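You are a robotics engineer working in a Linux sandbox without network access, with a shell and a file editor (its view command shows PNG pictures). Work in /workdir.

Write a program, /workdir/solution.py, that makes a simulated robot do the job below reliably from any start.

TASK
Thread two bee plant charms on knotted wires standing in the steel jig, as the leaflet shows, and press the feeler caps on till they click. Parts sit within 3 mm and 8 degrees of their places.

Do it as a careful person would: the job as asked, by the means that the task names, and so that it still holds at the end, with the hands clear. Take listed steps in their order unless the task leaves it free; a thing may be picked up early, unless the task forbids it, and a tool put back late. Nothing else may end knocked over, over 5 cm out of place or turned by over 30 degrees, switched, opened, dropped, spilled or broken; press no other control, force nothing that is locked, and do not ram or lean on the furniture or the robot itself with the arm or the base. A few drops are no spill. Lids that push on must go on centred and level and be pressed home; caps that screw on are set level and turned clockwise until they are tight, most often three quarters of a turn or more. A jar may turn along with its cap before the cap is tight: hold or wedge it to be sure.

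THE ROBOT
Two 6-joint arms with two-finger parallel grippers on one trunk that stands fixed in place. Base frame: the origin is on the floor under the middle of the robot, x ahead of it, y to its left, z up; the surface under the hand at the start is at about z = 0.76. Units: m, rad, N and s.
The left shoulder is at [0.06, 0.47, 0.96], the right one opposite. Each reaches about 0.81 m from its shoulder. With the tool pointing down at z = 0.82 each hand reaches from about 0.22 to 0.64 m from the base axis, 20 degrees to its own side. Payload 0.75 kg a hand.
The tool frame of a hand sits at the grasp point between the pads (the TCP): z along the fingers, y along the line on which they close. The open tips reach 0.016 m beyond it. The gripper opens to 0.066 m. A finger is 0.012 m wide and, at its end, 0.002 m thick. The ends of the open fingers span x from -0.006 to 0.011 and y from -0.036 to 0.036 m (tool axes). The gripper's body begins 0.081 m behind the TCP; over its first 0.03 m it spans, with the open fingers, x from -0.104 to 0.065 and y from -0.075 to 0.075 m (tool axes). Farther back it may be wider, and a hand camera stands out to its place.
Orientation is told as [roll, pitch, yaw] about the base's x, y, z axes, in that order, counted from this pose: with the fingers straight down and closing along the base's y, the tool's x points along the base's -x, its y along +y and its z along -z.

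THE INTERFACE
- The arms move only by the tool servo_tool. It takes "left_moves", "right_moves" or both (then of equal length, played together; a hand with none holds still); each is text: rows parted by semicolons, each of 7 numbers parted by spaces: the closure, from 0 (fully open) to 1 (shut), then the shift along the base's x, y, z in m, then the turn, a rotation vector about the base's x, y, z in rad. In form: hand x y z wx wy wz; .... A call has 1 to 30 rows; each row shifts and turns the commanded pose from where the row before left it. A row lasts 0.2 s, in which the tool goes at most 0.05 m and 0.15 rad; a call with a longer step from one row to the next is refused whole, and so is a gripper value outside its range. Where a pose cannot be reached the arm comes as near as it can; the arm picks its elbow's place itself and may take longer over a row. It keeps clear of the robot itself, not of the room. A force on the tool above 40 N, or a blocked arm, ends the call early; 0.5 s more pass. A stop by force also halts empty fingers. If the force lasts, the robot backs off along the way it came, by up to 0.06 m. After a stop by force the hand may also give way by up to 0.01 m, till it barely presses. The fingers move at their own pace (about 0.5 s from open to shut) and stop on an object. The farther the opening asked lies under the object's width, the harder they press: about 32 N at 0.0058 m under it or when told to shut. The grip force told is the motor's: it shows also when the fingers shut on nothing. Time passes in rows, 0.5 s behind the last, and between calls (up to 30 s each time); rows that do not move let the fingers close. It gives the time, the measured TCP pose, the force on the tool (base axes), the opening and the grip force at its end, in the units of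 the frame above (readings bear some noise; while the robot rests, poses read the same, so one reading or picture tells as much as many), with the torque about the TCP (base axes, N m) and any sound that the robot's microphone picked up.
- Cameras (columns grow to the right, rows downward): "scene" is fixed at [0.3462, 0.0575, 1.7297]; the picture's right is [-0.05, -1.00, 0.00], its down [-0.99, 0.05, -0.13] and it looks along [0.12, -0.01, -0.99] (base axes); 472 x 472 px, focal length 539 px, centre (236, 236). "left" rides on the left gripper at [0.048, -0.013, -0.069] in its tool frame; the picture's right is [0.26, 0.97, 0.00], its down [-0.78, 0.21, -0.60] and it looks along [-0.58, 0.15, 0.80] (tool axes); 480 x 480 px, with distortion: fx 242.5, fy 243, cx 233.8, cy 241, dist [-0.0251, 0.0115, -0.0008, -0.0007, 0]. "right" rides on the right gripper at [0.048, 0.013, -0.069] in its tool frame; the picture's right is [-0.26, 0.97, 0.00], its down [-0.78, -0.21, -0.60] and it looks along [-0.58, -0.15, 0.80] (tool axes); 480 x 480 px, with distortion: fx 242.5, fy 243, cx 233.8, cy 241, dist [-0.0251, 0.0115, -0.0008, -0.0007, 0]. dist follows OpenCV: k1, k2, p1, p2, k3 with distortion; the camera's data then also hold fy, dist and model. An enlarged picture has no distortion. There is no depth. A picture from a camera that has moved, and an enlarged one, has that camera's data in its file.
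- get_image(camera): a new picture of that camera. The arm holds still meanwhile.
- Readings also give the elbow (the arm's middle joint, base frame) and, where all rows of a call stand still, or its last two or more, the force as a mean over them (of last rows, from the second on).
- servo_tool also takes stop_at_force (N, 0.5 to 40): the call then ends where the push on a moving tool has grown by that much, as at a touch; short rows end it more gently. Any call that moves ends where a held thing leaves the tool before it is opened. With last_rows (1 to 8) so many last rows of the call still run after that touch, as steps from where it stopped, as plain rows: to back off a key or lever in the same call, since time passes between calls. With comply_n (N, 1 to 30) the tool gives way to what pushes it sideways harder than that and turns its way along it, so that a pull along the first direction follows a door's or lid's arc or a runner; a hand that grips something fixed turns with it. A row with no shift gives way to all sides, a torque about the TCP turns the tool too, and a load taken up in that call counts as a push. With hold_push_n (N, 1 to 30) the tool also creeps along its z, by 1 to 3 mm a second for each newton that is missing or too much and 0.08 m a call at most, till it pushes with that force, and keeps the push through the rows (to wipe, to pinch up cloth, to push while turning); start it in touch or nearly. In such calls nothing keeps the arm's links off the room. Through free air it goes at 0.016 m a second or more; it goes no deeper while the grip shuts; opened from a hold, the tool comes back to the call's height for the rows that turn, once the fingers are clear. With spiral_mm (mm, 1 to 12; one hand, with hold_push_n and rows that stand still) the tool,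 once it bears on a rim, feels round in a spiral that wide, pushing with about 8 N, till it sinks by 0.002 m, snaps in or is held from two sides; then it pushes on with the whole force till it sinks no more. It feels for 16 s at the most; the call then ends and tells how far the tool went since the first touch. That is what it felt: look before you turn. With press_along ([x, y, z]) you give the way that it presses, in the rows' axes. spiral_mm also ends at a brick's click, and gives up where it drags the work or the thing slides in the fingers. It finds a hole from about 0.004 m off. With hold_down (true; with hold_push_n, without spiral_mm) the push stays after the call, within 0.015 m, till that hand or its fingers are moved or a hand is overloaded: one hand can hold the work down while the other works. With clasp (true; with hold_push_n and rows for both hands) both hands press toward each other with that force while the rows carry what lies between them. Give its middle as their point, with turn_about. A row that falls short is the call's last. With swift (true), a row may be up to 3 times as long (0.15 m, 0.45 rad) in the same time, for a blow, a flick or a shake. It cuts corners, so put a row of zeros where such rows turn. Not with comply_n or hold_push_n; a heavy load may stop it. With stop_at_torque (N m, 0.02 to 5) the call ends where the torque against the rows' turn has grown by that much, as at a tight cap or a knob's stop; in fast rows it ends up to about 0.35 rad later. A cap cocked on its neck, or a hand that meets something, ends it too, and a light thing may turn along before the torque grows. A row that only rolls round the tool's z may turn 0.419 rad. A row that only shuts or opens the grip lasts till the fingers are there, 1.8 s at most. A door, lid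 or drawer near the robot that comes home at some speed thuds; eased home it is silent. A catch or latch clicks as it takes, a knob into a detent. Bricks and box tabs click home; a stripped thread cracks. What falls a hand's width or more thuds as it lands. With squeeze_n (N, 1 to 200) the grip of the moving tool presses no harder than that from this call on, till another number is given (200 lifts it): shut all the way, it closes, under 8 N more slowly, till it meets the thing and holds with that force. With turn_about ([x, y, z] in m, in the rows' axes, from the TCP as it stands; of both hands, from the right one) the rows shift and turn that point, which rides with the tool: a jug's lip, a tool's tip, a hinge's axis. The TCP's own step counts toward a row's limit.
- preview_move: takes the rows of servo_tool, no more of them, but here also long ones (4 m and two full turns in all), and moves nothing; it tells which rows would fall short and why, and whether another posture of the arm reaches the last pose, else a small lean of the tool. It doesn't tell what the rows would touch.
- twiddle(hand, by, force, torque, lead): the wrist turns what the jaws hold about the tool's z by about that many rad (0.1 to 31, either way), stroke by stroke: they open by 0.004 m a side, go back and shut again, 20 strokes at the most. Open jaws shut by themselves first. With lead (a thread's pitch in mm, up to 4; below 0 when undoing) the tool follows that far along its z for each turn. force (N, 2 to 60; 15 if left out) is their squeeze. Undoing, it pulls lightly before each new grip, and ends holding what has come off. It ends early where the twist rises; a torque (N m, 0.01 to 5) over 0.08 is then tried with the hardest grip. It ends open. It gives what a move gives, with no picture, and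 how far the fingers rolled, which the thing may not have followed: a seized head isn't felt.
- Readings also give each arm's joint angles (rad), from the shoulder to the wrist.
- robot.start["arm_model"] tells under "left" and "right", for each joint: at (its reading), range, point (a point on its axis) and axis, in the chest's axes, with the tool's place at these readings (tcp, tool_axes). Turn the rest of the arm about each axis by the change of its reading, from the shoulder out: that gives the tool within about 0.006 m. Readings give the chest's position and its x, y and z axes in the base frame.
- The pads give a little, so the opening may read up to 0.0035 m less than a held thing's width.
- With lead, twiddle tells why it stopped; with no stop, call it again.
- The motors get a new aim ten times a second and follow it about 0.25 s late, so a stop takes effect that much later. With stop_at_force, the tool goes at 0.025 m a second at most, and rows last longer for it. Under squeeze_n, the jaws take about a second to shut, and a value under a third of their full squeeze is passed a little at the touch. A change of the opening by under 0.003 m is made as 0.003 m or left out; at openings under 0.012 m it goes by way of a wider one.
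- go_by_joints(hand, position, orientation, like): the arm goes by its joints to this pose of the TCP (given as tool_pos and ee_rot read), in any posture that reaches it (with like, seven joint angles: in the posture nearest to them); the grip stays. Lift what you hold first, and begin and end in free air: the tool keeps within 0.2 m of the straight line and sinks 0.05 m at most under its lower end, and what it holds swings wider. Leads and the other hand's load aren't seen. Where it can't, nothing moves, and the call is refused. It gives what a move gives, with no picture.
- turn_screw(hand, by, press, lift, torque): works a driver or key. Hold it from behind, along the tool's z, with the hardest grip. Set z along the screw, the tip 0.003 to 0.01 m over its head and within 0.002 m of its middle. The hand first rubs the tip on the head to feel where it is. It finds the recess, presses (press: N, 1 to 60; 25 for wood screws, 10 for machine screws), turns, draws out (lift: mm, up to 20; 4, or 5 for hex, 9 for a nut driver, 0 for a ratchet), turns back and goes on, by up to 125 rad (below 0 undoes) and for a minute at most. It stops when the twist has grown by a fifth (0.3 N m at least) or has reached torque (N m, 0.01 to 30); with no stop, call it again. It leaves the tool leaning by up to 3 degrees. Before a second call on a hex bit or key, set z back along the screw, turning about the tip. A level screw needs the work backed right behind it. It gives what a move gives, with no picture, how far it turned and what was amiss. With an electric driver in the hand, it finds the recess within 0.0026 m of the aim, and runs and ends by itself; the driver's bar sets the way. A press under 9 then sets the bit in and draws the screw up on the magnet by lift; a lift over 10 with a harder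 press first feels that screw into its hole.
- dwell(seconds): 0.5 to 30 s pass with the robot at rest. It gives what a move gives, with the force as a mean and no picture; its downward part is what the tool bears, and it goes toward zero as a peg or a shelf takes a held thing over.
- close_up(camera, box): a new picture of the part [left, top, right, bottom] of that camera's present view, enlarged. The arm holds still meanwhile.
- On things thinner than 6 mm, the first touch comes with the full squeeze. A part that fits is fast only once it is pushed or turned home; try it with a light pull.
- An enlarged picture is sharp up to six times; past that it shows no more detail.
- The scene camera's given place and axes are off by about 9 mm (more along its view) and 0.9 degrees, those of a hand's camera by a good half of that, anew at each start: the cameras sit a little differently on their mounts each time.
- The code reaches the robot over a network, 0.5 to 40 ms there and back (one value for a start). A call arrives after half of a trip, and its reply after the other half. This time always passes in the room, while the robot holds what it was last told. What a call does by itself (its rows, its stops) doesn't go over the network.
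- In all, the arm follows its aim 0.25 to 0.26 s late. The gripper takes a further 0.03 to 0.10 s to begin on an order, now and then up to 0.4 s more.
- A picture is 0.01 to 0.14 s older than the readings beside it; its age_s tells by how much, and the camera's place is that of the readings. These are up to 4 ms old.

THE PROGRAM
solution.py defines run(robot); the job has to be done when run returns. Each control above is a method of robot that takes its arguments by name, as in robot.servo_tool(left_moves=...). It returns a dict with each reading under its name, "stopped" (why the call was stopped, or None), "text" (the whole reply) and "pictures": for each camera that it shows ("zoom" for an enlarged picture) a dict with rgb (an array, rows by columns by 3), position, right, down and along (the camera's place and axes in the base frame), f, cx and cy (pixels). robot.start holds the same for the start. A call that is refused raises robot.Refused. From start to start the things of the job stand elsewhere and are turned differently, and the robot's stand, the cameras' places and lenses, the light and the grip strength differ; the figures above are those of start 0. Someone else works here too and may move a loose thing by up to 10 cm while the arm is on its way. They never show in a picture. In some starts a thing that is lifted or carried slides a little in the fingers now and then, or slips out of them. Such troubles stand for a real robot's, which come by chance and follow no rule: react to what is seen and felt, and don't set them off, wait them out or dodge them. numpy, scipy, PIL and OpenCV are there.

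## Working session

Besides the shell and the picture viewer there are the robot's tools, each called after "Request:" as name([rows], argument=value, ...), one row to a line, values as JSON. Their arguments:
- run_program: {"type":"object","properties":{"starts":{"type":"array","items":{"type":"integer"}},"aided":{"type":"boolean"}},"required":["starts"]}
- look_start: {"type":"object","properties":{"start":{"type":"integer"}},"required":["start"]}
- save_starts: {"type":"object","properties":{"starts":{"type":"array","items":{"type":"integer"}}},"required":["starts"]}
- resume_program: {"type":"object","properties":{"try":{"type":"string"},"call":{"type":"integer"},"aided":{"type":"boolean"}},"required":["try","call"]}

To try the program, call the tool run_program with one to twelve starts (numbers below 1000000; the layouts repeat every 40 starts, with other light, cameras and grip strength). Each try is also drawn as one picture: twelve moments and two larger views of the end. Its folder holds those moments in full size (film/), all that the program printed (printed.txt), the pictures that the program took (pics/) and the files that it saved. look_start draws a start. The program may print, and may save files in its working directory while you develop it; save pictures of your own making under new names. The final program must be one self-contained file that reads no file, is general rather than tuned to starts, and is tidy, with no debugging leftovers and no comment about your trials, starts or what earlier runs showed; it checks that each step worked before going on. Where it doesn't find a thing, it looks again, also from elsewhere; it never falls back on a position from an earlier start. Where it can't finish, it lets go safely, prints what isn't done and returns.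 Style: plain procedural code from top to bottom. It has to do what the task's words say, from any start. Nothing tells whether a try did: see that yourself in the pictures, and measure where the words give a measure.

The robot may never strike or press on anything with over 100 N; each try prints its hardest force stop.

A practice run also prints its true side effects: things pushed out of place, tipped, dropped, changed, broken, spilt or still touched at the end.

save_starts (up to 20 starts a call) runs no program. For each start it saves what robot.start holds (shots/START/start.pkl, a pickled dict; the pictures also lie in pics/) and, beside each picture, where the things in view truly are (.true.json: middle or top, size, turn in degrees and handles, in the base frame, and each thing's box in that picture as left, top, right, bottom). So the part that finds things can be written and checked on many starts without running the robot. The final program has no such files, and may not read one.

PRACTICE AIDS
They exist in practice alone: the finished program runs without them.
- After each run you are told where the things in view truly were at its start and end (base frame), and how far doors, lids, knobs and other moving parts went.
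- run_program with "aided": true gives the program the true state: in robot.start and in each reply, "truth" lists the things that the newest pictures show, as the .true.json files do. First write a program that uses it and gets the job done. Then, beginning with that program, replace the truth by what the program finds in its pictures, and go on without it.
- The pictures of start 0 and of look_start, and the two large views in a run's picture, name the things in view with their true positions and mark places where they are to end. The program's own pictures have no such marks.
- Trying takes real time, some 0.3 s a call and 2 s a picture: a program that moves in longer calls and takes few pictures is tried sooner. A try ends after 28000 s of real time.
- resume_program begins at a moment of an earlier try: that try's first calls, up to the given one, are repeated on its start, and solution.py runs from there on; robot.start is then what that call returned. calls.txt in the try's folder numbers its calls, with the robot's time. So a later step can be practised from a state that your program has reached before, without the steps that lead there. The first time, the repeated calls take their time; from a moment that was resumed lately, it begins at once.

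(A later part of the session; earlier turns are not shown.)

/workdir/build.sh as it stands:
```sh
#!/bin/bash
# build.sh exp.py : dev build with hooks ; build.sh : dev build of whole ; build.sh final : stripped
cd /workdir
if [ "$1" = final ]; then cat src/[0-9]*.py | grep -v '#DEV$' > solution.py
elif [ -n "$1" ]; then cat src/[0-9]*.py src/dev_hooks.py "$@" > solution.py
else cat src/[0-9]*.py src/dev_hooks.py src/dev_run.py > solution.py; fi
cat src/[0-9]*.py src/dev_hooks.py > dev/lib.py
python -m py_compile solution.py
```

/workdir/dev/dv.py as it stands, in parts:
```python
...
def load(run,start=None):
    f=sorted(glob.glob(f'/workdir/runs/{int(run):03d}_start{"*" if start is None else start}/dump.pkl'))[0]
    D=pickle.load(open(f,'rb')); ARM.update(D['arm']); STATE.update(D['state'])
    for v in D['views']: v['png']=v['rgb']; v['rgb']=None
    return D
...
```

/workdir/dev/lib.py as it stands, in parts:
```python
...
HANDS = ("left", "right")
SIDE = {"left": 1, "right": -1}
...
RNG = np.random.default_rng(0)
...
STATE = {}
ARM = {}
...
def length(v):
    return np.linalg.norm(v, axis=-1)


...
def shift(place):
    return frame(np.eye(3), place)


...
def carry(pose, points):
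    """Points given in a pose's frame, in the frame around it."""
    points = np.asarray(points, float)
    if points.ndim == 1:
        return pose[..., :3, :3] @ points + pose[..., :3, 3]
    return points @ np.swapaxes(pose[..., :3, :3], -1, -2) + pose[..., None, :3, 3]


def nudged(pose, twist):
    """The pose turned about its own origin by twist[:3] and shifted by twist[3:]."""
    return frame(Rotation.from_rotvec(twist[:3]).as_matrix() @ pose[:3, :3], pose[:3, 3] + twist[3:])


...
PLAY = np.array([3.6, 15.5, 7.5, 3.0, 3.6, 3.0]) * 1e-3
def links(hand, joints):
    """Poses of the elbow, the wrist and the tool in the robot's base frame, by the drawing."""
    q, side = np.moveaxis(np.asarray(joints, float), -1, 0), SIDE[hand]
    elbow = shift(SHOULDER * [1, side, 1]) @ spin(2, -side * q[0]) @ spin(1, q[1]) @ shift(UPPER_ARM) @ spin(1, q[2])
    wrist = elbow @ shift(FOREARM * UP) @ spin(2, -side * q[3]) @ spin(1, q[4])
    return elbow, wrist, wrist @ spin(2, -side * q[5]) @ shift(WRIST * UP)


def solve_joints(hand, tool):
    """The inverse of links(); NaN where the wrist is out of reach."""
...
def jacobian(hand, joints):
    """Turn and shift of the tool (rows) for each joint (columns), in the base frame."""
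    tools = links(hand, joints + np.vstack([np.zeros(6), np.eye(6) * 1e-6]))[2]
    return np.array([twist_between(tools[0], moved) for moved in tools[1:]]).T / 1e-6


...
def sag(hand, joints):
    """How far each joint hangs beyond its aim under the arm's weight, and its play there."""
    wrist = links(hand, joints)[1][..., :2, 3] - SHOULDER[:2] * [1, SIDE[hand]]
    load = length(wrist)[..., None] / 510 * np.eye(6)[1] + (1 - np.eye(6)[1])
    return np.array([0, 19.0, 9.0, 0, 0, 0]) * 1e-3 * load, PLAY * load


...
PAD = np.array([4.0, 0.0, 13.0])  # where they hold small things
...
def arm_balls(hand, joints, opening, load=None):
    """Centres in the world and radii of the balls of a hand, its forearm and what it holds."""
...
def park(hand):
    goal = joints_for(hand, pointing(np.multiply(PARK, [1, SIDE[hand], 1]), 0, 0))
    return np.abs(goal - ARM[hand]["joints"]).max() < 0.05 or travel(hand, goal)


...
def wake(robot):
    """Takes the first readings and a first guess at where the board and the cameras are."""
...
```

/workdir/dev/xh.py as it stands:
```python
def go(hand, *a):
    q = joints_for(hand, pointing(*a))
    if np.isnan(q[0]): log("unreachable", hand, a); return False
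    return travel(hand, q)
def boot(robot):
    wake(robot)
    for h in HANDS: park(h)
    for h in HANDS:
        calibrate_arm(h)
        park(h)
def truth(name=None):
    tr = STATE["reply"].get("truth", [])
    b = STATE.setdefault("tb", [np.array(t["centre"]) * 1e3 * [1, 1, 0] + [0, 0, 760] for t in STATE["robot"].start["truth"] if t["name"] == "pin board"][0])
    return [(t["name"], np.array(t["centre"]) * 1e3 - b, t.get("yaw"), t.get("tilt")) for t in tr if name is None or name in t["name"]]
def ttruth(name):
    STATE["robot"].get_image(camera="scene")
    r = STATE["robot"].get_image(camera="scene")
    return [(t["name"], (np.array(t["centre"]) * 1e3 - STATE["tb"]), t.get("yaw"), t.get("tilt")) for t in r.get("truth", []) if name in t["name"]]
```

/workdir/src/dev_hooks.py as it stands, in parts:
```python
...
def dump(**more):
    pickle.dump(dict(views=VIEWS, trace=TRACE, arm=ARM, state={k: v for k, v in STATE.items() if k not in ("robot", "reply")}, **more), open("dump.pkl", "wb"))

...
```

```bash
cd /workdir/dev; cat > d2.py <<'E'
from dv import *
D=load(19,2); STATE['things']=[]; q={}; op={}
for h,tw,aim,j,t,st,F,o,ff in D['trace']:
    q[h]=j; op[h]=o
    if 249<t<277:
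        a,ra=arm_balls('left',q['left'],op['left']); b,rb=arm_balls('right',q['right'],op['right'])
        d=length(a[:,None]-b[None])-ra[:,None]-rb[None]; i,k=np.unravel_index(d.argmin(),d.shape)
        print(round(t,1),d.min().round(1),i,k,a[i],b[k],F)
E
python d2.py | awk 'NR%2==1'; head -c 1500 x3.py; ls ../runs
```

```text
249.4 -0.7 71 60 [-71.86 104.76 182.77] [-100.78   73.8   168.45] [0.5, 0.1, 0.9]
251.8 -3.2 71 54 [-72.01 104.93 175.1 ] [-89.54  71.42 158.15] [0.1, 0.1, 1.3]
253.6 -7.5 66 60 [-70.24  89.85 184.2 ] [-100.78   73.8   168.45] [-0.1, 0.3, 1.3]
255.5 -9.3 66 54 [-68.74  90.31 179.53] [-89.54  71.42 158.15] [-0.5, 1.1, 2.6]
257.8 -11.3 66 54 [-66.46  88.54 174.93] [-89.54  71.42 158.15] [1.5, 2.1, 5.7]
260.0 -16.2 66 54 [-67.28  87.42 165.67] [-89.54  71.42 158.15] [1.6, 2.8, 10.5]
262.3 -19.7 66 48 [-68.04  86.26 158.77] [-77.94  68.24 151.56] [3.5, 4.1, 13.0]
264.5 -22.4 66 48 [-68.15  84.55 150.29] [-77.94  68.24 151.56] [3.5, 6.7, 18.3]
266.8 -22.7 66 48 [-70.02  84.33 145.95] [-77.94  68.24 151.56] [2.8, 7.6, 17.5]
269.1 -22.2 66 48 [-72.97  85.82 145.47] [-77.94  68.24 151.56] [6.8, 5.4, 11.7]
271.5 -23.0 66 48 [-71.41  85.31 148.72] [-77.94  68.24 151.56] [3.3, 7.6, 6.5]
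275.8 -28.5 71 60 [-96.15  83.64 181.47] [-100.78   73.8   168.45] [6.3, -0.8, -2.6]
def thing_boxes(t): return t
def grab(h, c, heading, lean, pad, opening, squeeze=200):
    T = pointing(c, heading, lean) @ shift(-np.array(pad, float))
    set_fingers(h, opening)
    q = joints_for(h, shift([0, 0, 30]) @ T)
    if np.isnan(q[0]) or not travel(h, q): log("cannot", c); return None
    look(h, np.array(c, float), 60)
    straight(h, shift([0, 0, 5]) @ T)
    m = glide(h, np.array(pad, float), np.array(c, float), 3, 0.6, 5)
    look(h, np.array(c, float), 40)
    set_fingers(h, 0, squeeze); log("grabbed", c, "miss", round(m, 2), "opening", ARM[h]["opening"], STATE["reply"][h + "_finger_force"])
    look(h, np.array(c, float), 40)
    straight(h, shift([0, 0, 30]) @ T); log("lifted", ARM[h]["opening"])
    return T
def showit(h, pad, lean, span, heads=(0, -60, -100)):
    for hd in heads:
        if go(h, (-110, 10, 170), hd, lean):
            c = carry(tool_pose(h), pad); look("right", c, span)
    look(h, c, span); log("shown", ARM[h]["opening"])
def putback(h, T, pad, opening):
    travel(h, joints_for(h, shift([0, 0, 30]) @ T)); straight(h, shift([0, 0, 5]) @ T)
    glide(h, np.array(pad, float), carry(T, pad), 3, 0.6, 4); set_fingers(h, opening); look(h, carry(T, pad), 40); straight(h, shift([0, 0, 30]) @ T)
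def run(robot):
    boot(robot); truth()
    STATE["things"] = [boxes([[54, 95, 0], [54, -95, 0]], [0, 0, 133], 3)]
    log(truth())
    go("right", (-110, -85, 170), 80, 54)
    h = "left"
    for c, hd, lean, pad, o, sq, span in (((-50, 105, 21), -40002_start1
003_start0
004_start0
005_start0
006_start0
006_start3
007_start0
007_start2
007_start3
008_start0
009_start0
009_start5
010_start0
011_start0
012_start0
013_start0
013_start3
014_start0
015_start2
016_start2
017_start0
017_start13
017_start3
017_start4
017_start7
018_start2
019_start2
```

```bash
cd /workdir; cat > dev/x6.py <<'E'
ROWS = []
_send = send_rows
def send_rows(hand, twists, **o):
    r = _send(hand, twists, **o)
    ROWS.append((hand, np.array(twists), {h: ARM[h]["joints"] for h in HANDS}, STATE["reply"]["clock"], STATE["reply"][hand + "_force"], STATE["reply"]["text"][-300:] if not r else None, STATE.get("tag")))
    return r
def sh(hand, d, extra=1):
    d = np.array(d, float); n = int(length(d) / 5) + 1
    ARM[hand]["aim"] = ARM[hand]["aim"] + np.linalg.solve(jacobian(hand, ARM[hand]["aim"]), np.r_[0, 0, 0, d])
    send_rows(hand, [np.r_[0, 0, 0, d / n]] * n + [np.zeros(6)] * extra)
def run(robot):
    try:
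        wake(robot); q0 = {h: ARM[h]["joints"] for h in HANDS}
        STATE["things"] = [dict(kind="wire", pose=shift([54, y, 133]), doubt=5) for y in (95, -95)]
        for h in HANDS: park(h)
        for h in HANDS:
            s = SIDE[h]
            for k, (x, y, z, hd, lean) in enumerate(((-20, 35, 195, -20, 50), (-20, 35, 195, -80, 45), (-130, 150, 100, -40, 20), (20, 0, 200, -50, 20))):
                STATE["tag"] = None
                if not go(h, (x, y * s, z), hd * s, lean): continue
                STATE["tag"] = k
                for i in range(7): sh(h, np.r_[RNG.normal(0, 0.7, 2), -3])
                sh(h, [0, 0, 21])
                p = np.zeros(3)
                for i in range(16):
                    n = RNG.normal(0, [4, 4, 6]); sh(h, n - p); p = n
            STATE["tag"] = None
            park(h)
    finally: dump(rows=ROWS, q0=q0)
E
./build.sh dev/xh.py dev/x6.py
```

```text
(no output)
```

Request:
run_program(starts=[1,2,4,6], aided=true)

```text
start 1: the program ran to its end; ended at 230 s after 179 calls; force stops 0; side effects: none; picture: runs/020_start1/film.png
truly, at the start (base frame, m): knotted twin wire middle [0.548, 0.046, 0.832], turned -90.0 degrees; tail bead middle [0.445, 0.055, 0.78], turned -90.0 degrees; striped body bead middle [0.355, 0.088, 0.771], turned 71.0 degrees; collar bead middle [0.445, 0.105, 0.779], turned -90.0 degrees; eyelet with wings middle [0.4, 0.162, 0.769], turned 57.0 degrees; eyed head bead middle [0.351, -0.035, 0.766], turned 99.0 degrees; knotted twin wire middle [0.548, -0.146, 0.832], turned -90.0 degrees; tail bead middle [0.445, -0.155, 0.78], turned -90.0 degrees; striped body bead middle [0.516, 0.171, 0.771], turned 59.0 degrees; collar bead middle [0.445, -0.205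, 0.779], turned -90.0 degrees; eyelet with wings middle [0.379, -0.152, 0.769], turned -9.0 degrees; eyed head bead middle [0.475, 0.118, 0.776], turned 64.0 degrees; feeler cap middle [0.394, -0.084, 0.764], turned -19.0 degrees; feeler cap middle [0.588, 0.085, 0.766], turned -169.0 degrees; threading jig middle [0.505, -0.05, 0.784], turned -90.0 degrees; pin board middle [0.495, -0.05, 0.777], turned -90.0 degrees
truly, at the end (base frame, m): knotted twin wire middle [0.548, 0.046, 0.832], turned -90.0 degrees; tail bead middle [0.445, 0.055, 0.78], turned -90.0 degrees; striped body bead middle [0.355, 0.088, 0.771], turned 71.0 degrees; collar bead middle [0.445, 0.105, 0.779], turned -90.0 degrees; eyelet with wings middle [0.4, 0.162, 0.769], turned 57.0 degrees; eyed head bead middle [0.351, -0.035, 0.766], turned 99.0 degrees; knotted twin wire middle [0.548, -0.146, 0.832], turned -90.0 degrees; tail bead middle [0.445, -0.155, 0.78], turned -90.0 degrees; striped body bead middle [0.516, 0.171, 0.771], turned 59.0 degrees; collar bead middle [0.445, -0.205, 0.779], turned -90.0 degrees; eyelet with wings middle [0.379, -0.152, 0.769], turned -9.0 degrees; eyed head bead middle [0.475, 0.118, 0.776], turned 64.0 degrees; feeler cap middle [0.394, -0.084, 0.764], turned -19.0 degrees; feeler cap middle [0.588, 0.085, 0.766], turned -169.0 degrees; vise jaw middle [0.329, 0.47, 0.824], slid to 0.01 (shut 0.0, open 0.03); vise crank middle [0.278, 0.47, 0.792], turned to 900.0 degrees (shut 0.0, open 2690.0)
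truly, parts that move: vise jaw slides from 0 (shut) to 30 (open) mm: 10 at the start, 10 to 10 on the way, 10 at the end; vise crank turns from 0 (shut) to 2690 (open) degrees: 900 at the start, 900 to 900 on the way, 900 at the end

start 2: the program ran to its end; ended at 232 s after 179 calls; force stops 0; side effects: none; picture: runs/020_start2/film.png
truly, at the start (base frame, m): knotted twin wire middle [0.548, 0.046, 0.832], turned -90.0 degrees; tail bead middle [0.445, 0.055, 0.78], turned -90.0 degrees; striped body bead middle [0.589, -0.18, 0.771], turned 64.0 degrees; collar bead middle [0.445, 0.105, 0.779], turned -90.0 degrees; eyelet with wings middle [0.363, -0.071, 0.769], turned 65.0 degrees; eyed head bead middle [0.35, -0.021, 0.766], turned 126.0 degrees; knotted twin wire middle [0.548, -0.146, 0.832], turned -90.0 degrees; tail bead middle [0.445, -0.155, 0.78], turned -90.0 degrees; striped body bead middle [0.385, 0.134, 0.771], turned 68.0 degrees; collar bead middle [0.445, -0.205, 0.779], turned -90.0 degrees; eyelet with wings middle [0.398, -0.064, 0.764], turned -100.0 degrees; eyed head bead middle [0.392, 0.026, 0.766], turned 145.0 degrees; feeler cap middle [0.378, -0.169, 0.764], turned -67.0 degrees; feeler cap middle [0.372, 0.075, 0.764], turned 50.0 degrees; threading jig middle [0.505, -0.05, 0.784], turned -90.0 degrees; pin board middle [0.495, -0.05, 0.777], turned -90.0 degrees
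truly, at the end (base frame, m): knotted twin wire middle [0.548, 0.046, 0.832], turned -90.0 degrees; tail bead middle [0.445, 0.055, 0.78], turned -90.0 degrees; collar bead middle [0.445, 0.105, 0.779], turned -90.0 degrees; eyelet with wings middle [0.363, -0.071, 0.769], turned 65.0 degrees; eyed head bead middle [0.35, -0.021, 0.766], turned 126.0 degrees; knotted twin wire middle [0.548, -0.146, 0.832], turned -90.0 degrees; tail bead middle [0.445, -0.155, 0.78], turned -90.0 degrees; striped body bead middle [0.385, 0.134, 0.771], turned 68.0 degrees; collar bead middle [0.445, -0.205, 0.779], turned -90.0 degrees; eyelet with wings middle [0.398, -0.064, 0.764], turned -100.0 degrees; eyed head bead middle [0.392, 0.026, 0.766], turned 145.0 degrees; feeler cap middle [0.378, -0.169, 0.764], turned -67.0 degrees; feeler cap middle [0.372, 0.075, 0.764], turned 50.0 degrees; wire bending jig middle [0.53, 0.49, 0.794], turned -80.0 degrees; pair of wings middle [0.636, 0.224, 0.765], turned -87.0 degrees
truly, parts that move: vise jaw slides from 0 (shut) to 30 (open) mm: 10 at the start, 10 to 10 on the way, 10 at the end

start 4: the program ran to its end; ended at 232 s after 179 calls; force stops 0; side effects: none; picture: runs/020_start4/film.png
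truly, at the start (base frame, m): knotted twin wire middle [0.548, 0.146, 0.832], turned -90.0 degrees; tail bead middle [0.445, 0.155, 0.78], turned -90.0 degrees; striped body bead middle [0.42, 0.272, 0.767], turned -5.0 degrees; collar bead middle [0.445, 0.205, 0.779], turned -90.0 degrees; eyelet with wings middle [0.396, 0.047, 0.764], turned 74.0 degrees; eyed head bead middle [0.364, -0.005, 0.766], turned 176.0 degrees; knotted twin wire middle [0.548, -0.046, 0.832], turned -90.0 degrees; tail bead middle [0.445, -0.055, 0.78], turned -90.0 degrees; striped body bead middle [0.503, -0.205, 0.771], turned 179.0 degrees; collar bead middle [0.445, -0.105, 0.779], turned -90.0 degrees; eyelet with wings middle [0.431, -0.176, 0.769], turned -138.0 degrees; eyed head bead middle [0.598, 0.081, 0.766], turned 22.0 degrees; feeler cap middle [0.416, -0.021, 0.774], turned -75.0 degrees; feeler cap middle [0.359, 0.154, 0.764], turned 147.0 degrees; threading jig middle [0.505, 0.05, 0.784], turned -90.0 degrees; pin board middle [0.495, 0.05, 0.777], turned -90.0 degrees
truly, at the end (base frame, m): knotted twin wire middle [0.548, 0.146, 0.832], turned -90.0 degrees; tail bead middle [0.445, 0.155, 0.78], turned -90.0 degrees; striped body bead middle [0.42, 0.272, 0.767], turned -5.0 degrees; collar bead middle [0.445, 0.205, 0.779], turned -90.0 degrees; eyelet with wings middle [0.396, 0.047, 0.764], turned 74.0 degrees; eyed head bead middle [0.364, -0.005, 0.766], turned 176.0 degrees; tail bead middle [0.445, -0.055, 0.78], turned -90.0 degrees; striped body bead middle [0.503, -0.205, 0.771], turned 179.0 degrees; collar bead middle [0.445, -0.105, 0.779], turned -90.0 degrees; eyelet with wings middle [0.431, -0.176, 0.769], turned -138.0 degrees;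 eyed head bead middle [0.598, 0.081, 0.766], turned 22.0 degrees; feeler cap middle [0.416, -0.021, 0.774], turned -75.0 degrees; feeler cap middle [0.359, 0.154, 0.764], turned 147.0 degrees; vise jaw middle [0.329, 0.57, 0.824], slid to 0.01 (shut 0.0, open 0.03); vise crank middle [0.278, 0.57, 0.792], turned to 900.0 degrees (shut 0.0, open 2690.0); pair of wings middle [0.636, 0.324, 0.765], turned -87.0 degrees
truly, parts that move: vise jaw slides from 0 (shut) to 30 (open) mm: 10 at the start, 10 to 10 on the way, 10 at the end; vise crank turns from 0 (shut) to 2690 (open) degrees: 900 at the start, 900 to 900 on the way, 900 at the end

start 6: the program ran to its end; ended at 230 s after 179 calls; force stops 0; side effects: none; picture: runs/020_start6/film.png
truly, at the start (base frame, m): knotted twin wire middle [0.548, 0.046, 0.832], turned -90.0 degrees; tail bead middle [0.445, 0.055, 0.78], turned -90.0 degrees; striped body bead middle [0.384, -0.235, 0.771], turned 18.0 degrees; collar bead middle [0.445, 0.105, 0.779], turned -90.0 degrees; eyelet with wings middle [0.591, 0.084, 0.764], turned -87.0 degrees; eyed head bead middle [0.44, -0.098, 0.776], turned 66.0 degrees; knotted twin wire middle [0.548, -0.146, 0.832], turned -90.0 degrees; tail bead middle [0.445, -0.155, 0.78], turned -90.0 degrees; striped body bead middle [0.411, -0.188, 0.78], turned 70.0 degrees; collar bead middle [0.445, -0.205, 0.779], turned -90.0 degrees; eyelet with wings middle [0.4, -0.025, 0.765], turned -76.0 degrees; eyed head bead middle [0.364, -0.053, 0.766], turned 142.0 degrees; feeler cap middle [0.569, 0.185, 0.764], turned 144.0 degrees; feeler cap middle [0.571, -0.098, 0.774], turned -142.0 degrees; threading jig middle [0.505, -0.05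, 0.784], turned -90.0 degrees; pin board middle [0.495, -0.05, 0.777], turned -90.0 degrees
truly, at the end (base frame, m): tail bead middle [0.445, 0.055, 0.78], turned -90.0 degrees; striped body bead middle [0.384, -0.235, 0.771], turned 18.0 degrees; collar bead middle [0.445, 0.105, 0.779], turned -90.0 degrees; eyelet with wings middle [0.591, 0.084, 0.764], turned -87.0 degrees; eyed head bead middle [0.44, -0.098, 0.776], turned 66.0 degrees; knotted twin wire middle [0.548, -0.146, 0.832], turned -90.0 degrees; tail bead middle [0.445, -0.155, 0.78], turned -90.0 degrees; striped body bead middle [0.411, -0.188, 0.78], turned 70.0 degrees; collar bead middle [0.445, -0.205, 0.779], turned -90.0 degrees; eyelet with wings middle [0.4, -0.025, 0.765], turned -76.0 degrees; eyed head bead middle [0.364, -0.053, 0.766], turned 142.0 degrees; feeler cap middle [0.569, 0.185, 0.764], turned 144.0 degrees; feeler cap middle [0.571, -0.098, 0.774], turned -142.0 degrees; vise jaw middle [0.329, 0.47, 0.824], slid to 0.01 (shut 0.0, open 0.03); vise crank middle [0.278, 0.47, 0.792], turned to 900.0 degrees (shut 0.0, open 2690.0); pair of wings middle [0.636, 0.224, 0.765], turned -87.0 degrees
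truly, parts that move: vise jaw slides from 0 (shut) to 30 (open) mm: 10 at the start, 10 to 10 on the way, 10 at the end; vise crank turns from 0 (shut) to 2690 (open) degrees: 900 at the start, 900 to 900 on the way, 900 at the end
```

```bash
cd /workdir/dev; cat > d3.py <<'E'
from dv import *
import sys
def series(run,s):
    D=load(run,s); out={h:[] for h in HANDS}
    C={h:links(h,D['q0'][h])[2] for h in HANDS}
    for h,rows,q,t,F,txt,tag in D['rows']:
        for r in rows: C[h]=nudged(C[h],r)
        out[h].append((tag,solve_joints(h,C[h]),q[h],np.array(F),rows.sum(0),t))
    return out
if __name__=='__main__':
  for s in (1,2,4,6):
    o=series(20,s)
    for h in HANDS:
        for k in range(4):
            R=np.array([(q-a)*1e3 for tag,a,q,F,_,_ in o[h] if tag==k])
            if len(R): print(s,h[0],k,'mid',((R.max(0)+R.min(0))/2).round(1),'half',(np.ptp(R,axis=0)/2).round(1), 'q', [q for tag,a,q,*_ in o[h] if tag==k][0])
E
python d3.py
```

```text
1 l 0 mid [ -3.3   2.4  21.8  12.  -16.6 -17. ] half [ 4.1 18.5 11.6  4.6  5.3  5.2] q [ 1.04  0.64  1.21 -0.83  0.72  1.17]
1 l 1 mid [-7.7 20.  -9.8 12.  33.4 -9. ] half [ 3.6 19.7 10.5  5.9  5.5  6.4] q [ 0.75  0.64  1.15  0.65  0.78 -0.99]
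1 l 2 mid [ -8.2  -3.9  17.9  29.2  -5.2 -32.6] half [ 3.9 15.4 10.2  5.   6.5  4.8] q [ 0.95  0.38  1.79 -0.15  0.63  0.36]
1 r 0 mid [ -1.6   6.9  14.1 -13.4 -11.8  12. ] half [ 4.6 15.6  9.8  7.2  5.4  7.4] q [ 0.89  0.33  1.75 -1.02  0.48  1.34]
1 r 1 mid [-6.3 16.5 -3.6  9.1 22.5 -3.8] half [ 4.4 16.6  9.1  4.4  4.1  5.3] q [ 0.55  0.4   1.57  0.85  0.79 -1.36]
1 r 2 mid [ -7.4  -4.    7.9  32.7   4.6 -38. ] half [ 5.1 12.2  9.3  7.8  5.9 10.8] q [ 0.73  0.14  2.16 -0.02  0.48  0.04]
1 r 3 mid [ -6.3  14.8   2.1  15.6   1.7 -10.4] half [ 4.9 19.9 17.   3.1  8.5  4.9] q [ 0.73  0.7   0.91  0.05  1.2  -0.15]
2 l 0 mid [ -2.7   1.2  23.2  -0.4 -19.1  -2.5] half [ 4.  19.2 11.5  7.6  6.3  6.9] q [ 1.03  0.64  1.22 -0.84  0.73  1.19]
2 l 1 mid [ -8.9  20.1  -9.   22.6  32.5 -18. ] half [ 3.8 17.6 10.3  5.4  5.7  6.4] q [ 0.73  0.64  1.17  0.65  0.77 -0.99]
2 l 2 mid [ -7.7  -5.9  16.3  26.9  -5.1 -28.1] half [ 4.4 14.9  9.7  4.7  6.   5.8] q [ 0.94  0.38  1.79 -0.17  0.64  0.4 ]
2 r 0 mid [ -2.5   2.   19.    1.4 -13.9  -6.9] half [ 3.  15.1 11.4  5.3  4.3  7. ] q [ 0.88  0.36  1.69 -0.96  0.46  1.23]
2 r 1 mid [-7.3 12.7  2.4 11.7 26.4 -8.4] half [ 3.3 15.1 10.3  5.   5.5  5.4] q [ 0.55  0.46  1.48  0.84  0.84 -1.36]
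2 r 2 mid [ -7.2  -9.   14.6  35.5   5.1 -39.3] half [ 4.4 12.6 10.7  5.3  5.5  7.1] q [ 0.71  0.18  2.11  0.02  0.5  -0.04]
2 r 3 mid [ -6.4  10.9   9.3  17.7   3.5 -12.1] half [ 3.3 20.1 17.8  4.8  9.2  4.5] q [ 0.73  0.79  0.75  0.07  1.27 -0.19]
4 l 0 mid [ -4.1   4.   13.1   6.2 -12.3 -10.3] half [ 3.6 15.3 11.1  5.9  5.2  8.5] q [ 0.9   0.35  1.72 -0.99  0.47  1.28]
4 l 1 mid [-8.2 16.   1.1  9.9 23.5 -6.4] half [ 3.5 16.6 11.7  6.3  4.7  8.9] q [ 0.56  0.43  1.52  0.85  0.81 -1.36]
4 l 2 mid [-10.5  -4.7  16.9  36.4  -7.3 -42.3] half [ 4.5 11.1 12.2  4.9  7.3  7.3] q [ 0.72  0.16  2.13 -0.    0.49 -0.01]
4 l 3 mid [ -7.2  10.3  15.6  18.1  -0.4 -13.1] half [ 2.8 18.7 14.3  2.6  6.4  4.6] q [ 0.74  0.74  0.82  0.06  1.25 -0.18]
4 r 0 mid [ -3.1   5.7  14.6   4.4 -13.5  -5.8] half [ 3.2 17.6 11.1  5.   5.5  7.7] q [ 1.04  0.62  1.25 -0.85  0.74  1.23]
4 r 1 mid [ -5.9  23.7 -18.7  11.4  32.4  -2.6] half [ 3.6 15.9 12.8  5.9  6.7  7.4] q [ 0.74  0.61  1.21  0.66  0.75 -0.98]
4 r 2 mid [ -7.6  -1.4   6.8  30.6   3.6 -32.5] half [ 3.6 16.3 12.   4.4  6.6  6.2] q [ 0.96  0.35  1.83 -0.18  0.62  0.42]
6 l 0 mid [-1.3  6.8 14.3  2.2 -9.8 -5.6] half [ 3.7 17.1 11.   6.1  5.1  6.7] q [ 1.01  0.63  1.24 -0.82  0.7   1.16]
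6 l 1 mid [ -7.9  23.   -4.8  16.8  23.1 -12.8] half [ 3.3 16.7 14.9  6.   6.8  6.2] q [ 0.72  0.66  1.13  0.67  0.81 -1.02]
6 l 2 mid [ -5.9  -0.6  12.7  18.6  -4.8 -22.6] half [ 4.8 14.5 10.9  5.   4.8  7.7] q [ 0.92  0.37  1.8  -0.13  0.63  0.31]
6 r 0 mid [ -3.4   3.1   7.1  12.1 -11.7 -14.4] half [ 5.9 17.8 11.9  8.9  6.8  9.9] q [ 0.9   0.36  1.69 -0.98  0.5   1.29]
6 r 1 mid [ -5.1  19.7 -17.2  -3.7  37.5  11.6] half [ 5.3 17.3 11.1  7.1  6.9  8.5] q [ 0.56  0.45  1.51  0.82  0.79 -1.32]
6 r 2 mid [ -7.4  -7.7   5.1  43.6  10.9 -48.4] half [ 4.4 13.8 10.4  7.8  7.9 10.6] q [ 0.73  0.18  2.11 -0.03  0.49  0.05]
6 r 3 mid [ -4.2  20.1 -12.7  16.2  14.7  -8.5] half [ 3.9 18.  13.9  2.7  7.1  4.5] q [ 0.73  0.77  0.77  0.05  1.26 -0.14]
```

```bash
cd /workdir/dev; cat > d4.py <<'E'
from d3 import *
o=series(20,2); h='left'
pa=pq=None
for tag,a,q,F,tw,t in o[h]:
    if tag in (1,) : 
        A,Q=links(h,a)[2],links(h,q)[2]
        print('cmd',tw[3:].round(1),'da',((a-pa)*1e3).round(0),'dq',((q-pq)*1e3).round(1),'res',((q-a)*1e3).round(0),'F',F.round(0))
    pa,pq=a,q
E
python d4.py
```

```text
cmd [-0.5  0.7 -3. ] da [ -0.  -1.  12.   7.  -9. -10.] dq [-0.  -0.9 -0.1  6.  -0.8 -8.5] res [ -6.  34. -13.  18.  35. -13.] F [ 2. -4. -1.]
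cmd [-0.3 -0.8 -3. ] da [ 2.  4.  4.  4. -7. -5.] dq [-0.2 -0.3  0.1  3.7 -4.9 -3.5] res [ -8.  30. -16.  18.  37. -12.] F [ 4. -4.  0.]
cmd [ 1.3 -0.7 -3. ] da [-1.  8. -4.  3. -3. -4.] dq [ 0.5 -0.5  1.8  5.2 -5.7 -5.8] res [ -7.  21. -10.  20.  35. -14.] F [ 2. -1.  0.]
cmd [ 1.2 -0.2 -3. ] da [-1.  7. -1.  4. -4. -6.] dq [-0.4 -0.3  0.2  4.3 -2.8 -6.9] res [ -7.  14.  -9.  20.  35. -14.] F [ 1. -1.  0.]
cmd [ 0.5 -0.3 -3. ] da [-0.  5.  2.  5. -5. -6.] dq [-0.3  0.1 -0.2  3.2 -2.1 -5.1] res [ -7.   9. -11.  18.  38. -13.] F [-1.  1.  0.]
cmd [-0.5 -0.6 -3. ] da [ 2.  3.  5.  5. -7. -6.] dq [ 0.3  0.4  0.   3.7 -8.3 -4.9] res [ -8.   7. -16.  17.  37. -12.] F [ 0. -0.  1.]
cmd [-0.3  0.2 -3. ] da [ 0.  2.  7.  6. -7. -8.] dq [ 0.1  0.1  7.1  6.8 -8.8 -9.1] res [ -8.   5. -16.  18.  36. -13.] F [ 1. -1.  0.]
cmd [ 0.  0. 21.] da [  0. -18. -39. -39.  46.  52.] dq [  0.1  -0.5 -24.8 -32.   38.1  46. ] res [ -8.  23.  -2.  25.  28. -19.] F [-1.  1. -1.]
cmd [ 5.6 -3.2  0.2] da [ -3.  25. -45. -10.  18.  13.] dq [ -1.    4.1 -42.8  -8.2  18.   11.8] res [ -6.   2.   0.  27.  28. -21.] F [-5.  4. -0.]
cmd [-6.7  2.8 -6.3] da [  5. -22.  61.  21. -34. -28.] dq [ -0.1   1.3  41.2  11.8 -24.6 -19. ] res [-11.  26. -19.  18.  37. -12.] F [ 3. -4.  0.]
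cmd [-4.4 -1.5  5.9] da [  8. -13.   3. -12.   4.  18.] dq [ 7.6 -1.8  6.4 -4.6 -0.3 11.9] res [-11.  38. -16.  25.  33. -19.] F [ 6. -5. -1.]
cmd [15.1  7.9 -2.2] da [-31.  25. -37.  13.  27. -26.] dq [-27.   -1.3 -25.5   5.2  23.9 -18.9] res [ -7.  11.  -5.  17.  30. -12.] F [-2.  3.  0.]
cmd [-14.8 -12.8   8.1] da [ 38. -15.  -0. -35.  -9.  57.] dq [ 32.5   0.4  -1.7 -26.2  -2.8  49.5] res [-12.  27.  -6.  26.  36. -19.] F [ 0.  0. -2.]
cmd [10.  15.1 -7.2] da [-35.  -5.  34.  41.  -3. -65.] dq [-29.3  -0.8  26.3  34.2  -3.4 -58.1] res [ -7.  32. -14.  19.  36. -12.] F [ 5. -4.  0.]
cmd [-3.3 -9.7 10.1] da [ 18.   8. -49. -37.  23.  56.] dq [ 13.8  -1.4 -33.6 -27.7  13.4  46.6] res [-11.  22.   1.  28.  27. -21.] F [-1.  1. -1.]
cmd [ 2.2 -1.7 -7.5] da [ -0.  16.  -3.   8. -10. -11.] dq [ 0.3  0.4 -6.   0.6 -3.  -4.7] res [-10.   6.  -1.  21.  34. -15.] F [-2.  3.  0.]
cmd [-7.7  3.5 -9.5] da [  5. -24.  75.  29. -44. -38.] dq [  4.6   0.8  61.7  29.4 -43.9 -38.7] res [-11.  31. -14.  21.  34. -15.] F [ 5. -4.  0.]
cmd [ 4.8  4.3 16.1] da [-13. -11. -36. -22.  45.  26.] dq [ -6.7  -4.5 -23.7 -17.4  38.4  22.9] res [ -5.  37.  -1.  25.  27. -19.] F [ 0. -1. -3.]
cmd [ -5.7  -4.6 -15.6] da [ 14.   8.  39.  21. -46. -25.] dq [  7.   -0.5  26.6  16.7 -37.9 -21.4] res [-12.  28. -14.  21.  36. -15.] F [ 5. -4.  0.]
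cmd [9.3 1.4 1.2] da [-14.  22. -43.  -4.  25.   2.] dq [ -8.9  -0.3 -31.9   0.5  17.3  -1.7] res [ -7.   6.  -3.  26.  28. -19.] F [-4.  3. -1.]
cmd [-8.   0.6 -3.4] da [ 10. -21.  49.  13. -28. -14.] dq [  5.    0.3  40.8   6.8 -20.4 -10.3] res [-12.  28. -12.  20.  36. -15.] F [ 4. -4.  0.]
cmd [ 3.9 -0.8  6.2] da [ -4.   8. -35. -16.  24.  20.] dq [ -0.3  -0.5 -25.   -8.5  17.4  10.6] res [ -8.  20.  -2.  27.  29. -24.] F [-2.  3. -1.]
cmd [-1.3 -1.1  7.4] da [  3.  -7. -13. -15.  14.  21.] dq [ -0.3  -0.5 -15.8 -15.5  15.6  24.3] res [-11.  26.  -5.  27.  30. -21.] F [-2.  0. -2.]
cmd [-3.9 -2.6  1.3] da [ 9. -5.  5. -6. -5. 11.] dq [ 7.7 -0.1 -0.1 -5.2 -0.6 10.2] res [-13.  31. -10.  28.  34. -22.] F [ 2. -2. -2.]
```

```bash
cd /workdir/dev; cat > d5.py <<'E'
from d3 import *
allres=[]
for s in (1,2,4,6):
    o=series(20,s)
    for h in HANDS:
        for k in range(4):
            idx=[i for i,r in enumerate(o[h]) if r[0]==k]
            if not idx: continue
            R=np.array([(o[h][i][2]-o[h][i][1])*1e3 for i in idx]); dq=np.array([(o[h][i][2]-o[h][i-1][2])*1e3 for i in idx])
            pl=[];sd=[];E=np.full(R.shape,np.nan)
            for j in range(6):
                u,d=dq[:,j]>2.5,dq[:,j]<-2.5
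                if u.sum()<2 or d.sum()<2: pl.append(np.nan); sd.append(np.nan); continue
                pl.append((R[d,j].mean()-R[u,j].mean())/2); E[u,j]=R[u,j]-R[u,j].mean(); E[d,j]=R[d,j]-R[d,j].mean(); sd.append(np.nanstd(E[:,j]))
            allres.append(E)
            q=o[h][idx[0]][2]
            print(s,h[0],k,'play',np.round(pl,1),'sd',np.round(sd,1),'model',(sag(h,q)[1]*1e3).round(1))
E=np.vstack(allres)
print(np.array([[np.nanmean(E[:,i]*E[:,j])/np.nanstd(E[:,i])/np.nanstd(E[:,j]) for j in range(6)] for i in range(6)]))
E
python d5.py 2>/dev/null
```

```text
1 l 0 play [ 2.4 16.7  7.8  3.1  3.6  3.5] sd [0.6 1.6 2.6 1.  1.1 1.3] model [ 3.6 15.7  7.5  3.   3.6  3. ]
1 l 1 play [2.4 nan 6.4 3.5 3.5 3.1] sd [1.2 nan 2.3 1.1 1.1 1.9] model [ 3.6 15.8  7.5  3.   3.6  3. ]
1 l 2 play [ 2.6 14.1  7.5  2.8  4.1  3. ] sd [0.9 0.9 1.7 0.7 1.1 1.6] model [ 3.6 12.6  7.5  3.   3.6  3. ]
1 r 0 play [ 3.6 13.9  7.9  2.4  3.9  2.3] sd [0.7 1.1 1.5 2.7 1.1 3. ] model [ 3.6 12.6  7.5  3.   3.6  3. ]
1 r 1 play [ 3.5 15.7  7.   3.2  3.2  2.9] sd [0.8 0.8 1.9 0.9 0.7 1.4] model [ 3.6 13.6  7.5  3.   3.6  3. ]
1 r 2 play [ 3.3 11.2  7.5  2.5  4.1  4.1] sd [1.2 0.9 1.2 2.8 1.5 5.2] model [3.6 9.8 7.5 3.  3.6 3. ]
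1 r 3 play [ 3.4 15.2  7.4  nan  4.1  2.8] sd [1.  9.  4.7 nan 2.  1.5] model [ 3.6 16.4  7.5  3.   3.6  3. ]
2 l 0 play [ 2.7 17.4  5.   0.6  2.1  0.5] sd [1.  1.6 4.5 4.1 2.4 3.9] model [ 3.6 15.6  7.5  3.   3.6  3. ]
2 l 1 play [2.6 nan 6.5 3.9 3.7 3.6] sd [0.7 nan 2.  1.2 1.1 1.5] model [ 3.6 15.8  7.5  3.   3.6  3. ]
2 l 2 play [ 2.5 13.7  6.7  2.5  4.3  3. ] sd [0.8 1.1 1.5 0.7 1.  1.6] model [ 3.6 12.6  7.5  3.   3.6  3. ]
2 r 0 play [ 2.2 13.4  8.5  1.8  3.   2.1] sd [0.6 1.2 1.8 2.5 0.9 2.6] model [ 3.6 13.   7.5  3.   3.6  3. ]
2 r 1 play [ 2.1 13.9  7.2  2.5  3.9  1.9] sd [0.7 1.  1.7 1.5 1.1 2.8] model [ 3.6 14.2  7.5  3.   3.6  3. ]
2 r 2 play [ 2.5 11.2  8.4  2.6  3.4  3.1] sd [1.2 1.1 1.7 0.9 1.3 1.6] model [ 3.6 10.3  7.5  3.   3.6  3. ]
2 r 3 play [ 2.  15.5  9.4  nan  4.7  2.8] sd [0.8 4.2 4.9 nan 3.1 1.1] model [ 3.6 16.8  7.5  3.   3.6  3. ]
4 l 0 play [ 2.1 13.   8.2  2.2  3.1  3.4] sd [0.8 1.2 1.9 2.3 1.  2.7] model [ 3.6 12.8  7.5  3.   3.6  3. ]
4 l 1 play [ 2.3 14.3  8.5  3.3  2.9  4.1] sd [1.  1.7 2.2 2.3 1.  3.9] model [ 3.6 13.9  7.5  3.   3.6  3. ]
4 l 2 play [2.8 9.6 8.  2.2 3.  3.7] sd [1.1 1.1 2.5 1.4 2.2 2.3] model [ 3.6 10.1  7.5  3.   3.6  3. ]
4 l 3 play [ 1.6 16.1  7.8  1.7  2.8  2.5] sd [0.7 2.  4.2 0.2 2.4 0.7] model [ 3.6 16.6  7.5  3.   3.6  3. ]
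4 r 0 play [ 1.6 16.   8.3  1.7  3.8  2.2] sd [0.9 1.4 2.7 1.9 0.9 2.6] model [ 3.6 15.5  7.5  3.   3.6  3. ]
4 r 1 play [1.9 nan 8.  1.9 4.2 3. ] sd [0.5 nan 3.3 3.2 1.7 3. ] model [ 3.6 15.5  7.5  3.   3.6  3. ]
4 r 2 play [ 2.5 13.8  8.1  2.6  4.3  3.9] sd [0.8 2.  2.7 1.2 2.  1.6] model [ 3.6 12.3  7.5  3.   3.6  3. ]
6 l 0 play [ 1.7 15.4  7.1  2.3  2.9  2.8] sd [1.2 2.  3.6 2.  1.7 2.4] model [ 3.6 15.6  7.5  3.   3.6  3. ]
6 l 1 play [ 1.9 15.   6.2  3.5  3.7  3.1] sd [1.  1.3 4.5 1.8 2.2 2.5] model [ 3.6 15.9  7.5  3.   3.6  3. ]
6 l 2 play [ 1.9 11.3  6.7  2.6  2.9  2.5] sd [1.9 1.2 2.6 1.5 1.5 3.5] model [ 3.6 12.5  7.5  3.   3.6  3. ]
6 r 0 play [ 2.4 13.9  7.9  1.5  3.1  2. ] sd [1.4 2.2 3.  4.1 2.  4.4] model [ 3.6 13.   7.5  3.   3.6  3. ]
6 r 1 play [ 1.8 14.8  7.8  4.2  3.9  4.5] sd [1.5 2.1 2.2 1.4 1.2 3.3] model [ 3.6 14.   7.5  3.   3.6  3. ]
6 r 2 play [ 2.2 12.   7.9  2.1  4.4  3.3] sd [1.8 2.5 1.4 1.8 2.1 3.3] model [ 3.6 10.3  7.5  3.   3.6  3. ]
6 r 3 play [ 1.9 13.8  6.7  nan  2.6  2.8] sd [0.9 3.5 4.8 nan 2.7 1.4] model [ 3.6 16.8  7.5  3.   3.6  3. ]
[[ 1.    0.02  0.07 -0.23 -0.01  0.47]
 [ 0.02  1.   -0.31  0.11  0.13 -0.12]
 [ 0.07 -0.31  1.   -0.23 -0.76  0.13]
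 [-0.23  0.11 -0.23  1.    0.3  -0.89]
 [-0.01  0.13 -0.76  0.3   1.   -0.2 ]
 [ 0.47 -0.12  0.13 -0.89 -0.2   1.  ]]
```

```bash
cd /workdir/dev; cat > d6.py <<'E'
from d3 import *
for s in (1,2,4,6):
    o=series(20,s)
    for h in HANDS:
        A=[];B=[];tags=[]
        for i in range(1,len(o[h])):
            tag,a,q=o[h][i][:3]; dq=(q-o[h][i-1][2])*1e3
            Ji=np.linalg.inv(jacobian(h,q)); hang,play=sag(h,q)
            for j in range(6):
                if abs(dq[j])>2.5 and tag is not None:
                    e=np.eye(6)[j]
                    A.append(np.r_[Ji[j]*[1,1,1,1e3,1e3,1e3],(hang*1e3*e)[1:3],-np.sign(dq[j])*play*1e3*e]); B.append((q-a)[j]*1e3); tags.append((tag,j))
        A,B,tags=np.array(A),np.array(B),np.array(tags); x=np.linalg.lstsq(A,B,rcond=None)[0]; r=B-A@x
        print(s,h,x.round(2),'sd',[r[tags[:,1]==j].std().round(1) for j in range(6)])
        for k in np.unique(tags[:,0]): print('   ',k,[r[(tags[:,1]==j)&(tags[:,0]==k)].mean().round(1) for j in range(6)])
E
python d6.py 2>/dev/null | head -24
```

```text
1 left [-14.66  -6.79 -15.84   4.66  -4.28   5.52  -0.1    4.27   0.74   1.07   0.96   0.98   1.21   0.9 ] sd [2.4, 2.1, 4.2, 4.3, 6.3, 2.5]
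    0 [3.4, 0.8, 4.5, -1.4, -1.2, 8.1]
    1 [-2.4, 1.5, -2.9, -0.0, 10.6, 5.7]
    2 [-0.3, -2.5, -2.3, 9.6, -3.9, 3.5]
1 right [ 20.81 -18.45   5.55   4.88   1.04  10.49   1.13   2.01   1.     0.96   1.     1.12   1.69   1.04] sd [2.9, 6.1, 4.4, 7.1, 4.6, 8.7]
    0 [7.3, 0.8, 3.7, -4.1, 2.5, 11.5]
    1 [0.7, 1.9, -3.2, -5.9, 12.2, 14.5]
    2 [3.5, 4.2, -4.9, 10.9, 3.3, -5.1]
    3 [0.4, -4.7, 1.9, nan, 3.4, 2.9]
2 left [-23.96 -15.2  -15.21   1.94  -0.67  15.65   1.69   1.5    0.83   1.21   0.84   0.59   1.21   0.83] sd [2.3, 3.7, 4.7, 5.6, 8.5, 3.5]
    0 [2.9, -3.0, 3.8, -2.5, -0.0, 10.3]
    1 [-2.0, -1.3, -4.1, 2.5, 15.1, 7.0]
    2 [-0.8, 4.0, -0.6, 10.5, -4.6, 4.6]
2 right [ 19.43 -12.82   9.65   2.79   0.87   9.96   0.98   2.24   0.68   0.97   1.18   0.75   1.53   0.84] sd [2.5, 3.3, 4.1, 5.5, 4.8, 3.8]
    0 [4.6, 1.6, 1.8, -3.0, 1.8, 5.3]
    1 [-1.2, 1.6, -2.8, -2.8, 11.4, 6.7]
    2 [1.4, 0.9, -3.4, 9.7, 0.2, -1.3]
    3 [-0.8, -4.1, 2.1, 9.1, 3.9, 3.7]
4 left [-12.29  -3.32  -7.31   1.86   0.93   4.82   0.89   1.51   0.68   0.99   1.03   0.76   1.07   1.31] sd [2.5, 2.4, 4.7, 5.3, 6.3, 5.6]
    0 [4.9, -0.2, -1.5, -3.2, 3.9, 4.6]
    1 [-0.1, 2.7, -5.7, -3.3, 10.4, 9.1]
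    2 [1.0, -2.7, 2.6, 7.7, -6.9, -3.6]
    3 [-0.7, -0.3, 3.2, 7.1, 1.4, 1.4]
4 right [17.42 -7.22 10.56  0.68 -1.66 14.19  2.14 -0.34  0.54  1.2   1.08  0.83  1.35  1.06] sd [1.5, 3.6, 6.1, 7.7, 7.6, 5.6]
```

```bash
cd /workdir/dev; cat > d6.py <<'E'
from d3 import *
def feats(h,q):
    qs=q+np.vstack([np.zeros(6),np.eye(6)*1e-6]); e,w,t=links(h,qs)
    hs=np.array([e[:,2,3],w[:,2,3],t[:,2,2]*100,t[:,2,0]*100]); return -(hs[:,1:]-hs[:,:1])/1e-6/100
for s in (1,2,4,6):
    o=series(20,s)
    for h in HANDS:
        A=[];B=[];tags=[]
        for i in range(1,len(o[h])):
            tag,a,q=o[h][i][:3]; dq=(q-o[h][i-1][2])*1e3
            Ji=np.linalg.inv(jacobian(h,q)); hang,play=sag(h,q); f=feats(h,q)
            for j in range(6):
                if abs(dq[j])>2.5 and tag is not None:
                    e=np.eye(6)[j]
                    A.append(np.r_[Ji[j]*[1,1,1,1e3,1e3,1e3],(f[1]*e)[1:3],(f[2]*e)[3:5],(f[3]*e)[3:6].sum(),-np.sign(dq[j])*play*1e3*e]); B.append((q-a)[j]*1e3); tags.append((tag,j))
        A,B,tags=np.array(A),np.array(B),np.array(tags); x=np.linalg.lstsq(A,B,rcond=None)[0]; r=B-A@x
        print(s,h,x.round(1),'sd',[r[tags[:,1]==j].std().round(1) for j in range(6)])
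        for k in np.unique(tags[:,0]): print('   ',k,[r[(tags[:,1]==j)&(tags[:,0]==k)].mean().round(1) for j in range(6)])
E
python d6.py 2>/dev/null | head -18
```

```text
1 left [-20.4 -10.3 -15.9   7.9  -8.6   2.7  -4.4  21.8   6.1  21.7   0.9   0.8   1.1   0.9   1.    1.    1.1] sd [3.3, 2.5, 4.4, 4.7, 4.2, 2.4]
    0 [4.5, 1.1, 4.6, -1.6, -4.1, 5.9]
    1 [-3.7, 1.8, -3.3, -0.9, 5.3, 7.0]
    2 [0.2, -3.1, -2.4, 10.0, -1.9, 2.5]
1 right [ 20.7 -16.9   7.    5.6   2.5   7.5   2.1   8.5  32.   78.7  19.4   1.    1.    1.    1.1   1.2   1.4] sd [3.4, 5.4, 4.0, 5.8, 4.3, 8.7]
    0 [7.3, 0.7, 3.2, -4.3, -3.6, 5.8]
    1 [-0.7, 2.6, -4.2, -3.3, 6.7, 18.4]
    2 [2.4, 0.0, -2.5, 9.0, 0.8, -3.3]
    3 [-0.2, -2.9, 1.2, nan, -1.7, 4.2]
2 left [-23.  -13.3 -14.8   4.   -3.2   9.5   2.1   9.4   6.4  39.8   8.    0.9   1.1   0.8   0.7   0.9   1. ] sd [3.0, 1.6, 5.3, 5.9, 5.5, 3.6]
    0 [3.9, -1.0, 4.6, -1.3, -5.8, 7.6]
    1 [-2.9, 2.2, -5.5, -0.4, 6.3, 9.0]
    2 [-0.1, 0.6, -0.1, 12.0, -2.0, 3.4]
2 right [ 19.  -11.8  11.5   3.1   1.7   7.9   2.3   8.4  15.5  43.6  10.4   0.7   1.    1.2   0.8   1.2   1.1] sd [2.8, 3.1, 3.7, 4.5, 4.5, 4.0]
    0 [4.5, 1.7, 1.3, -2.2, -3.1, 2.6]
    1 [-2.1, 1.9, -3.3, -1.8, 7.8, 9.5]
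    2 [0.6, -1.6, -0.5, 8.0, -1.0, 0.9]
    3 [-1.2, -2.9, 1.2, 7.6, 0.5, 5.2]
```

```bash
cd /workdir/dev; cat > d7.py <<'E'
from d3 import *
import sys
NOM=np.array([2.4,15.5,7.5,3.0,3.6,3.0])*1e-3
def runkf(o,h,sig,qn,learn=0.25):
    scale=np.ones(6); P=np.zeros((6,2,2)); P[:,1,1]=(learn*np.array([1,0.4,0.6,1,0.6,1]))**2; errs=[]; n=0
    for i in range(1,len(o)):
        tag,a,q=o[i][:3]; q0=o[i-1][2]; dq=q-q0
        nom=sag(h,q)[1]/PLAY*NOM
        if tag is None:
            slack=np.tanh(dq/0.01)*nom*scale*0.8; P[:,0,0]=(0.6*nom+1e-3)**2; P[:,0,1]=P[:,1,0]=0; n=0; continue
        da=a-o[i-1][1]; ahead=slack+da; p=nom*scale
        pred=ahead-np.clip(ahead,-p,p)
        e=carry(links(h,q)[2],PAD)-carry(links(h,q0+pred)[2],PAD); errs.append(np.r_[n,e]); n+=1
        slack=ahead-dq; P[:,0,0]+=qn**2
        for j in range(6):
            d=np.sign(dq[j]) if abs(dq[j])>1.3e-3 else (np.sign(slack[j]) if abs(slack[j])>p[j] else 0)
            if d==0: continue
            H=np.array([1,-d*nom[j]]); S=H@P[j]@H+sig[j]**2; K=P[j]@H/S; nu=d*p[j]-slack[j]
            slack[j]+=K[0]*nu; scale[j]+=K[1]*nu; P[j]-=np.outer(K,K)*S
    return np.array(errs),scale
S={s:series(20,s) for s in (1,2,4,6)}
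for qn in (0.2e-3,0.6e-3,1.2e-3,3e-3):
    E=[]
    for s in S:
        for h in HANDS:
            e,sc=runkf(S[s][h],h,np.array([0.9,1.3,2.2,1.6,1.3,2.0])*1e-3,qn); E.append(e)
            if qn==0.6e-3: print(s,h,sc,np.sqrt((e[(e[:,0]>2)&(e[:,0]<7),1:]**2).mean(0)),np.sqrt((e[e[:,0]>8,1:]**2).mean(0)))
    E=np.vstack(E); print(qn,'small',np.sqrt((E[(E[:,0]>2)&(E[:,0]<7),1:]**2).mean(0)),'random',np.sqrt((E[E[:,0]>8,1:]**2).mean(0)))
E
python d7.py
```

```text
0.0002 small [0.52 0.44 1.13] random [0.6  0.55 1.56]
1 left [1.06 0.85 0.96 1.   0.98 0.97] [0.4  0.51 1.4 ] [0.51 0.53 1.44]
1 right [1.4  0.84 0.98 0.84 1.01 0.9 ] [0.4  0.31 0.82] [0.54 0.46 1.9 ]
2 left [1.12 0.86 0.8  0.9  0.97 0.93] [0.42 0.35 1.85] [0.47 0.47 2.94]
2 right [0.91 0.95 1.07 0.89 1.02 0.94] [0.19 0.4  0.71] [0.48 0.49 0.98]
4 left [0.95 0.89 1.03 0.73 0.8  0.95] [0.52 0.45 1.19] [0.57 0.52 1.56]
4 right [0.9  1.06 0.99 0.67 1.11 1.07] [0.49 0.43 1.04] [0.65 0.59 1.15]
6 left [0.85 0.9  0.91 0.92 0.86 0.82] [0.34 0.44 0.94] [0.79 0.76 1.37]
6 right [0.93 0.96 0.97 0.95 0.99 1.1 ] [0.87 0.6  1.29] [0.76 0.58 1.23]
0.0006 small [0.5  0.45 1.18] random [0.61 0.55 1.64]
0.0012 small [0.48 0.44 1.09] random [0.63 0.58 1.85]
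0.003 small [0.46 0.43 1.07] random [0.69 0.63 2.14]
```

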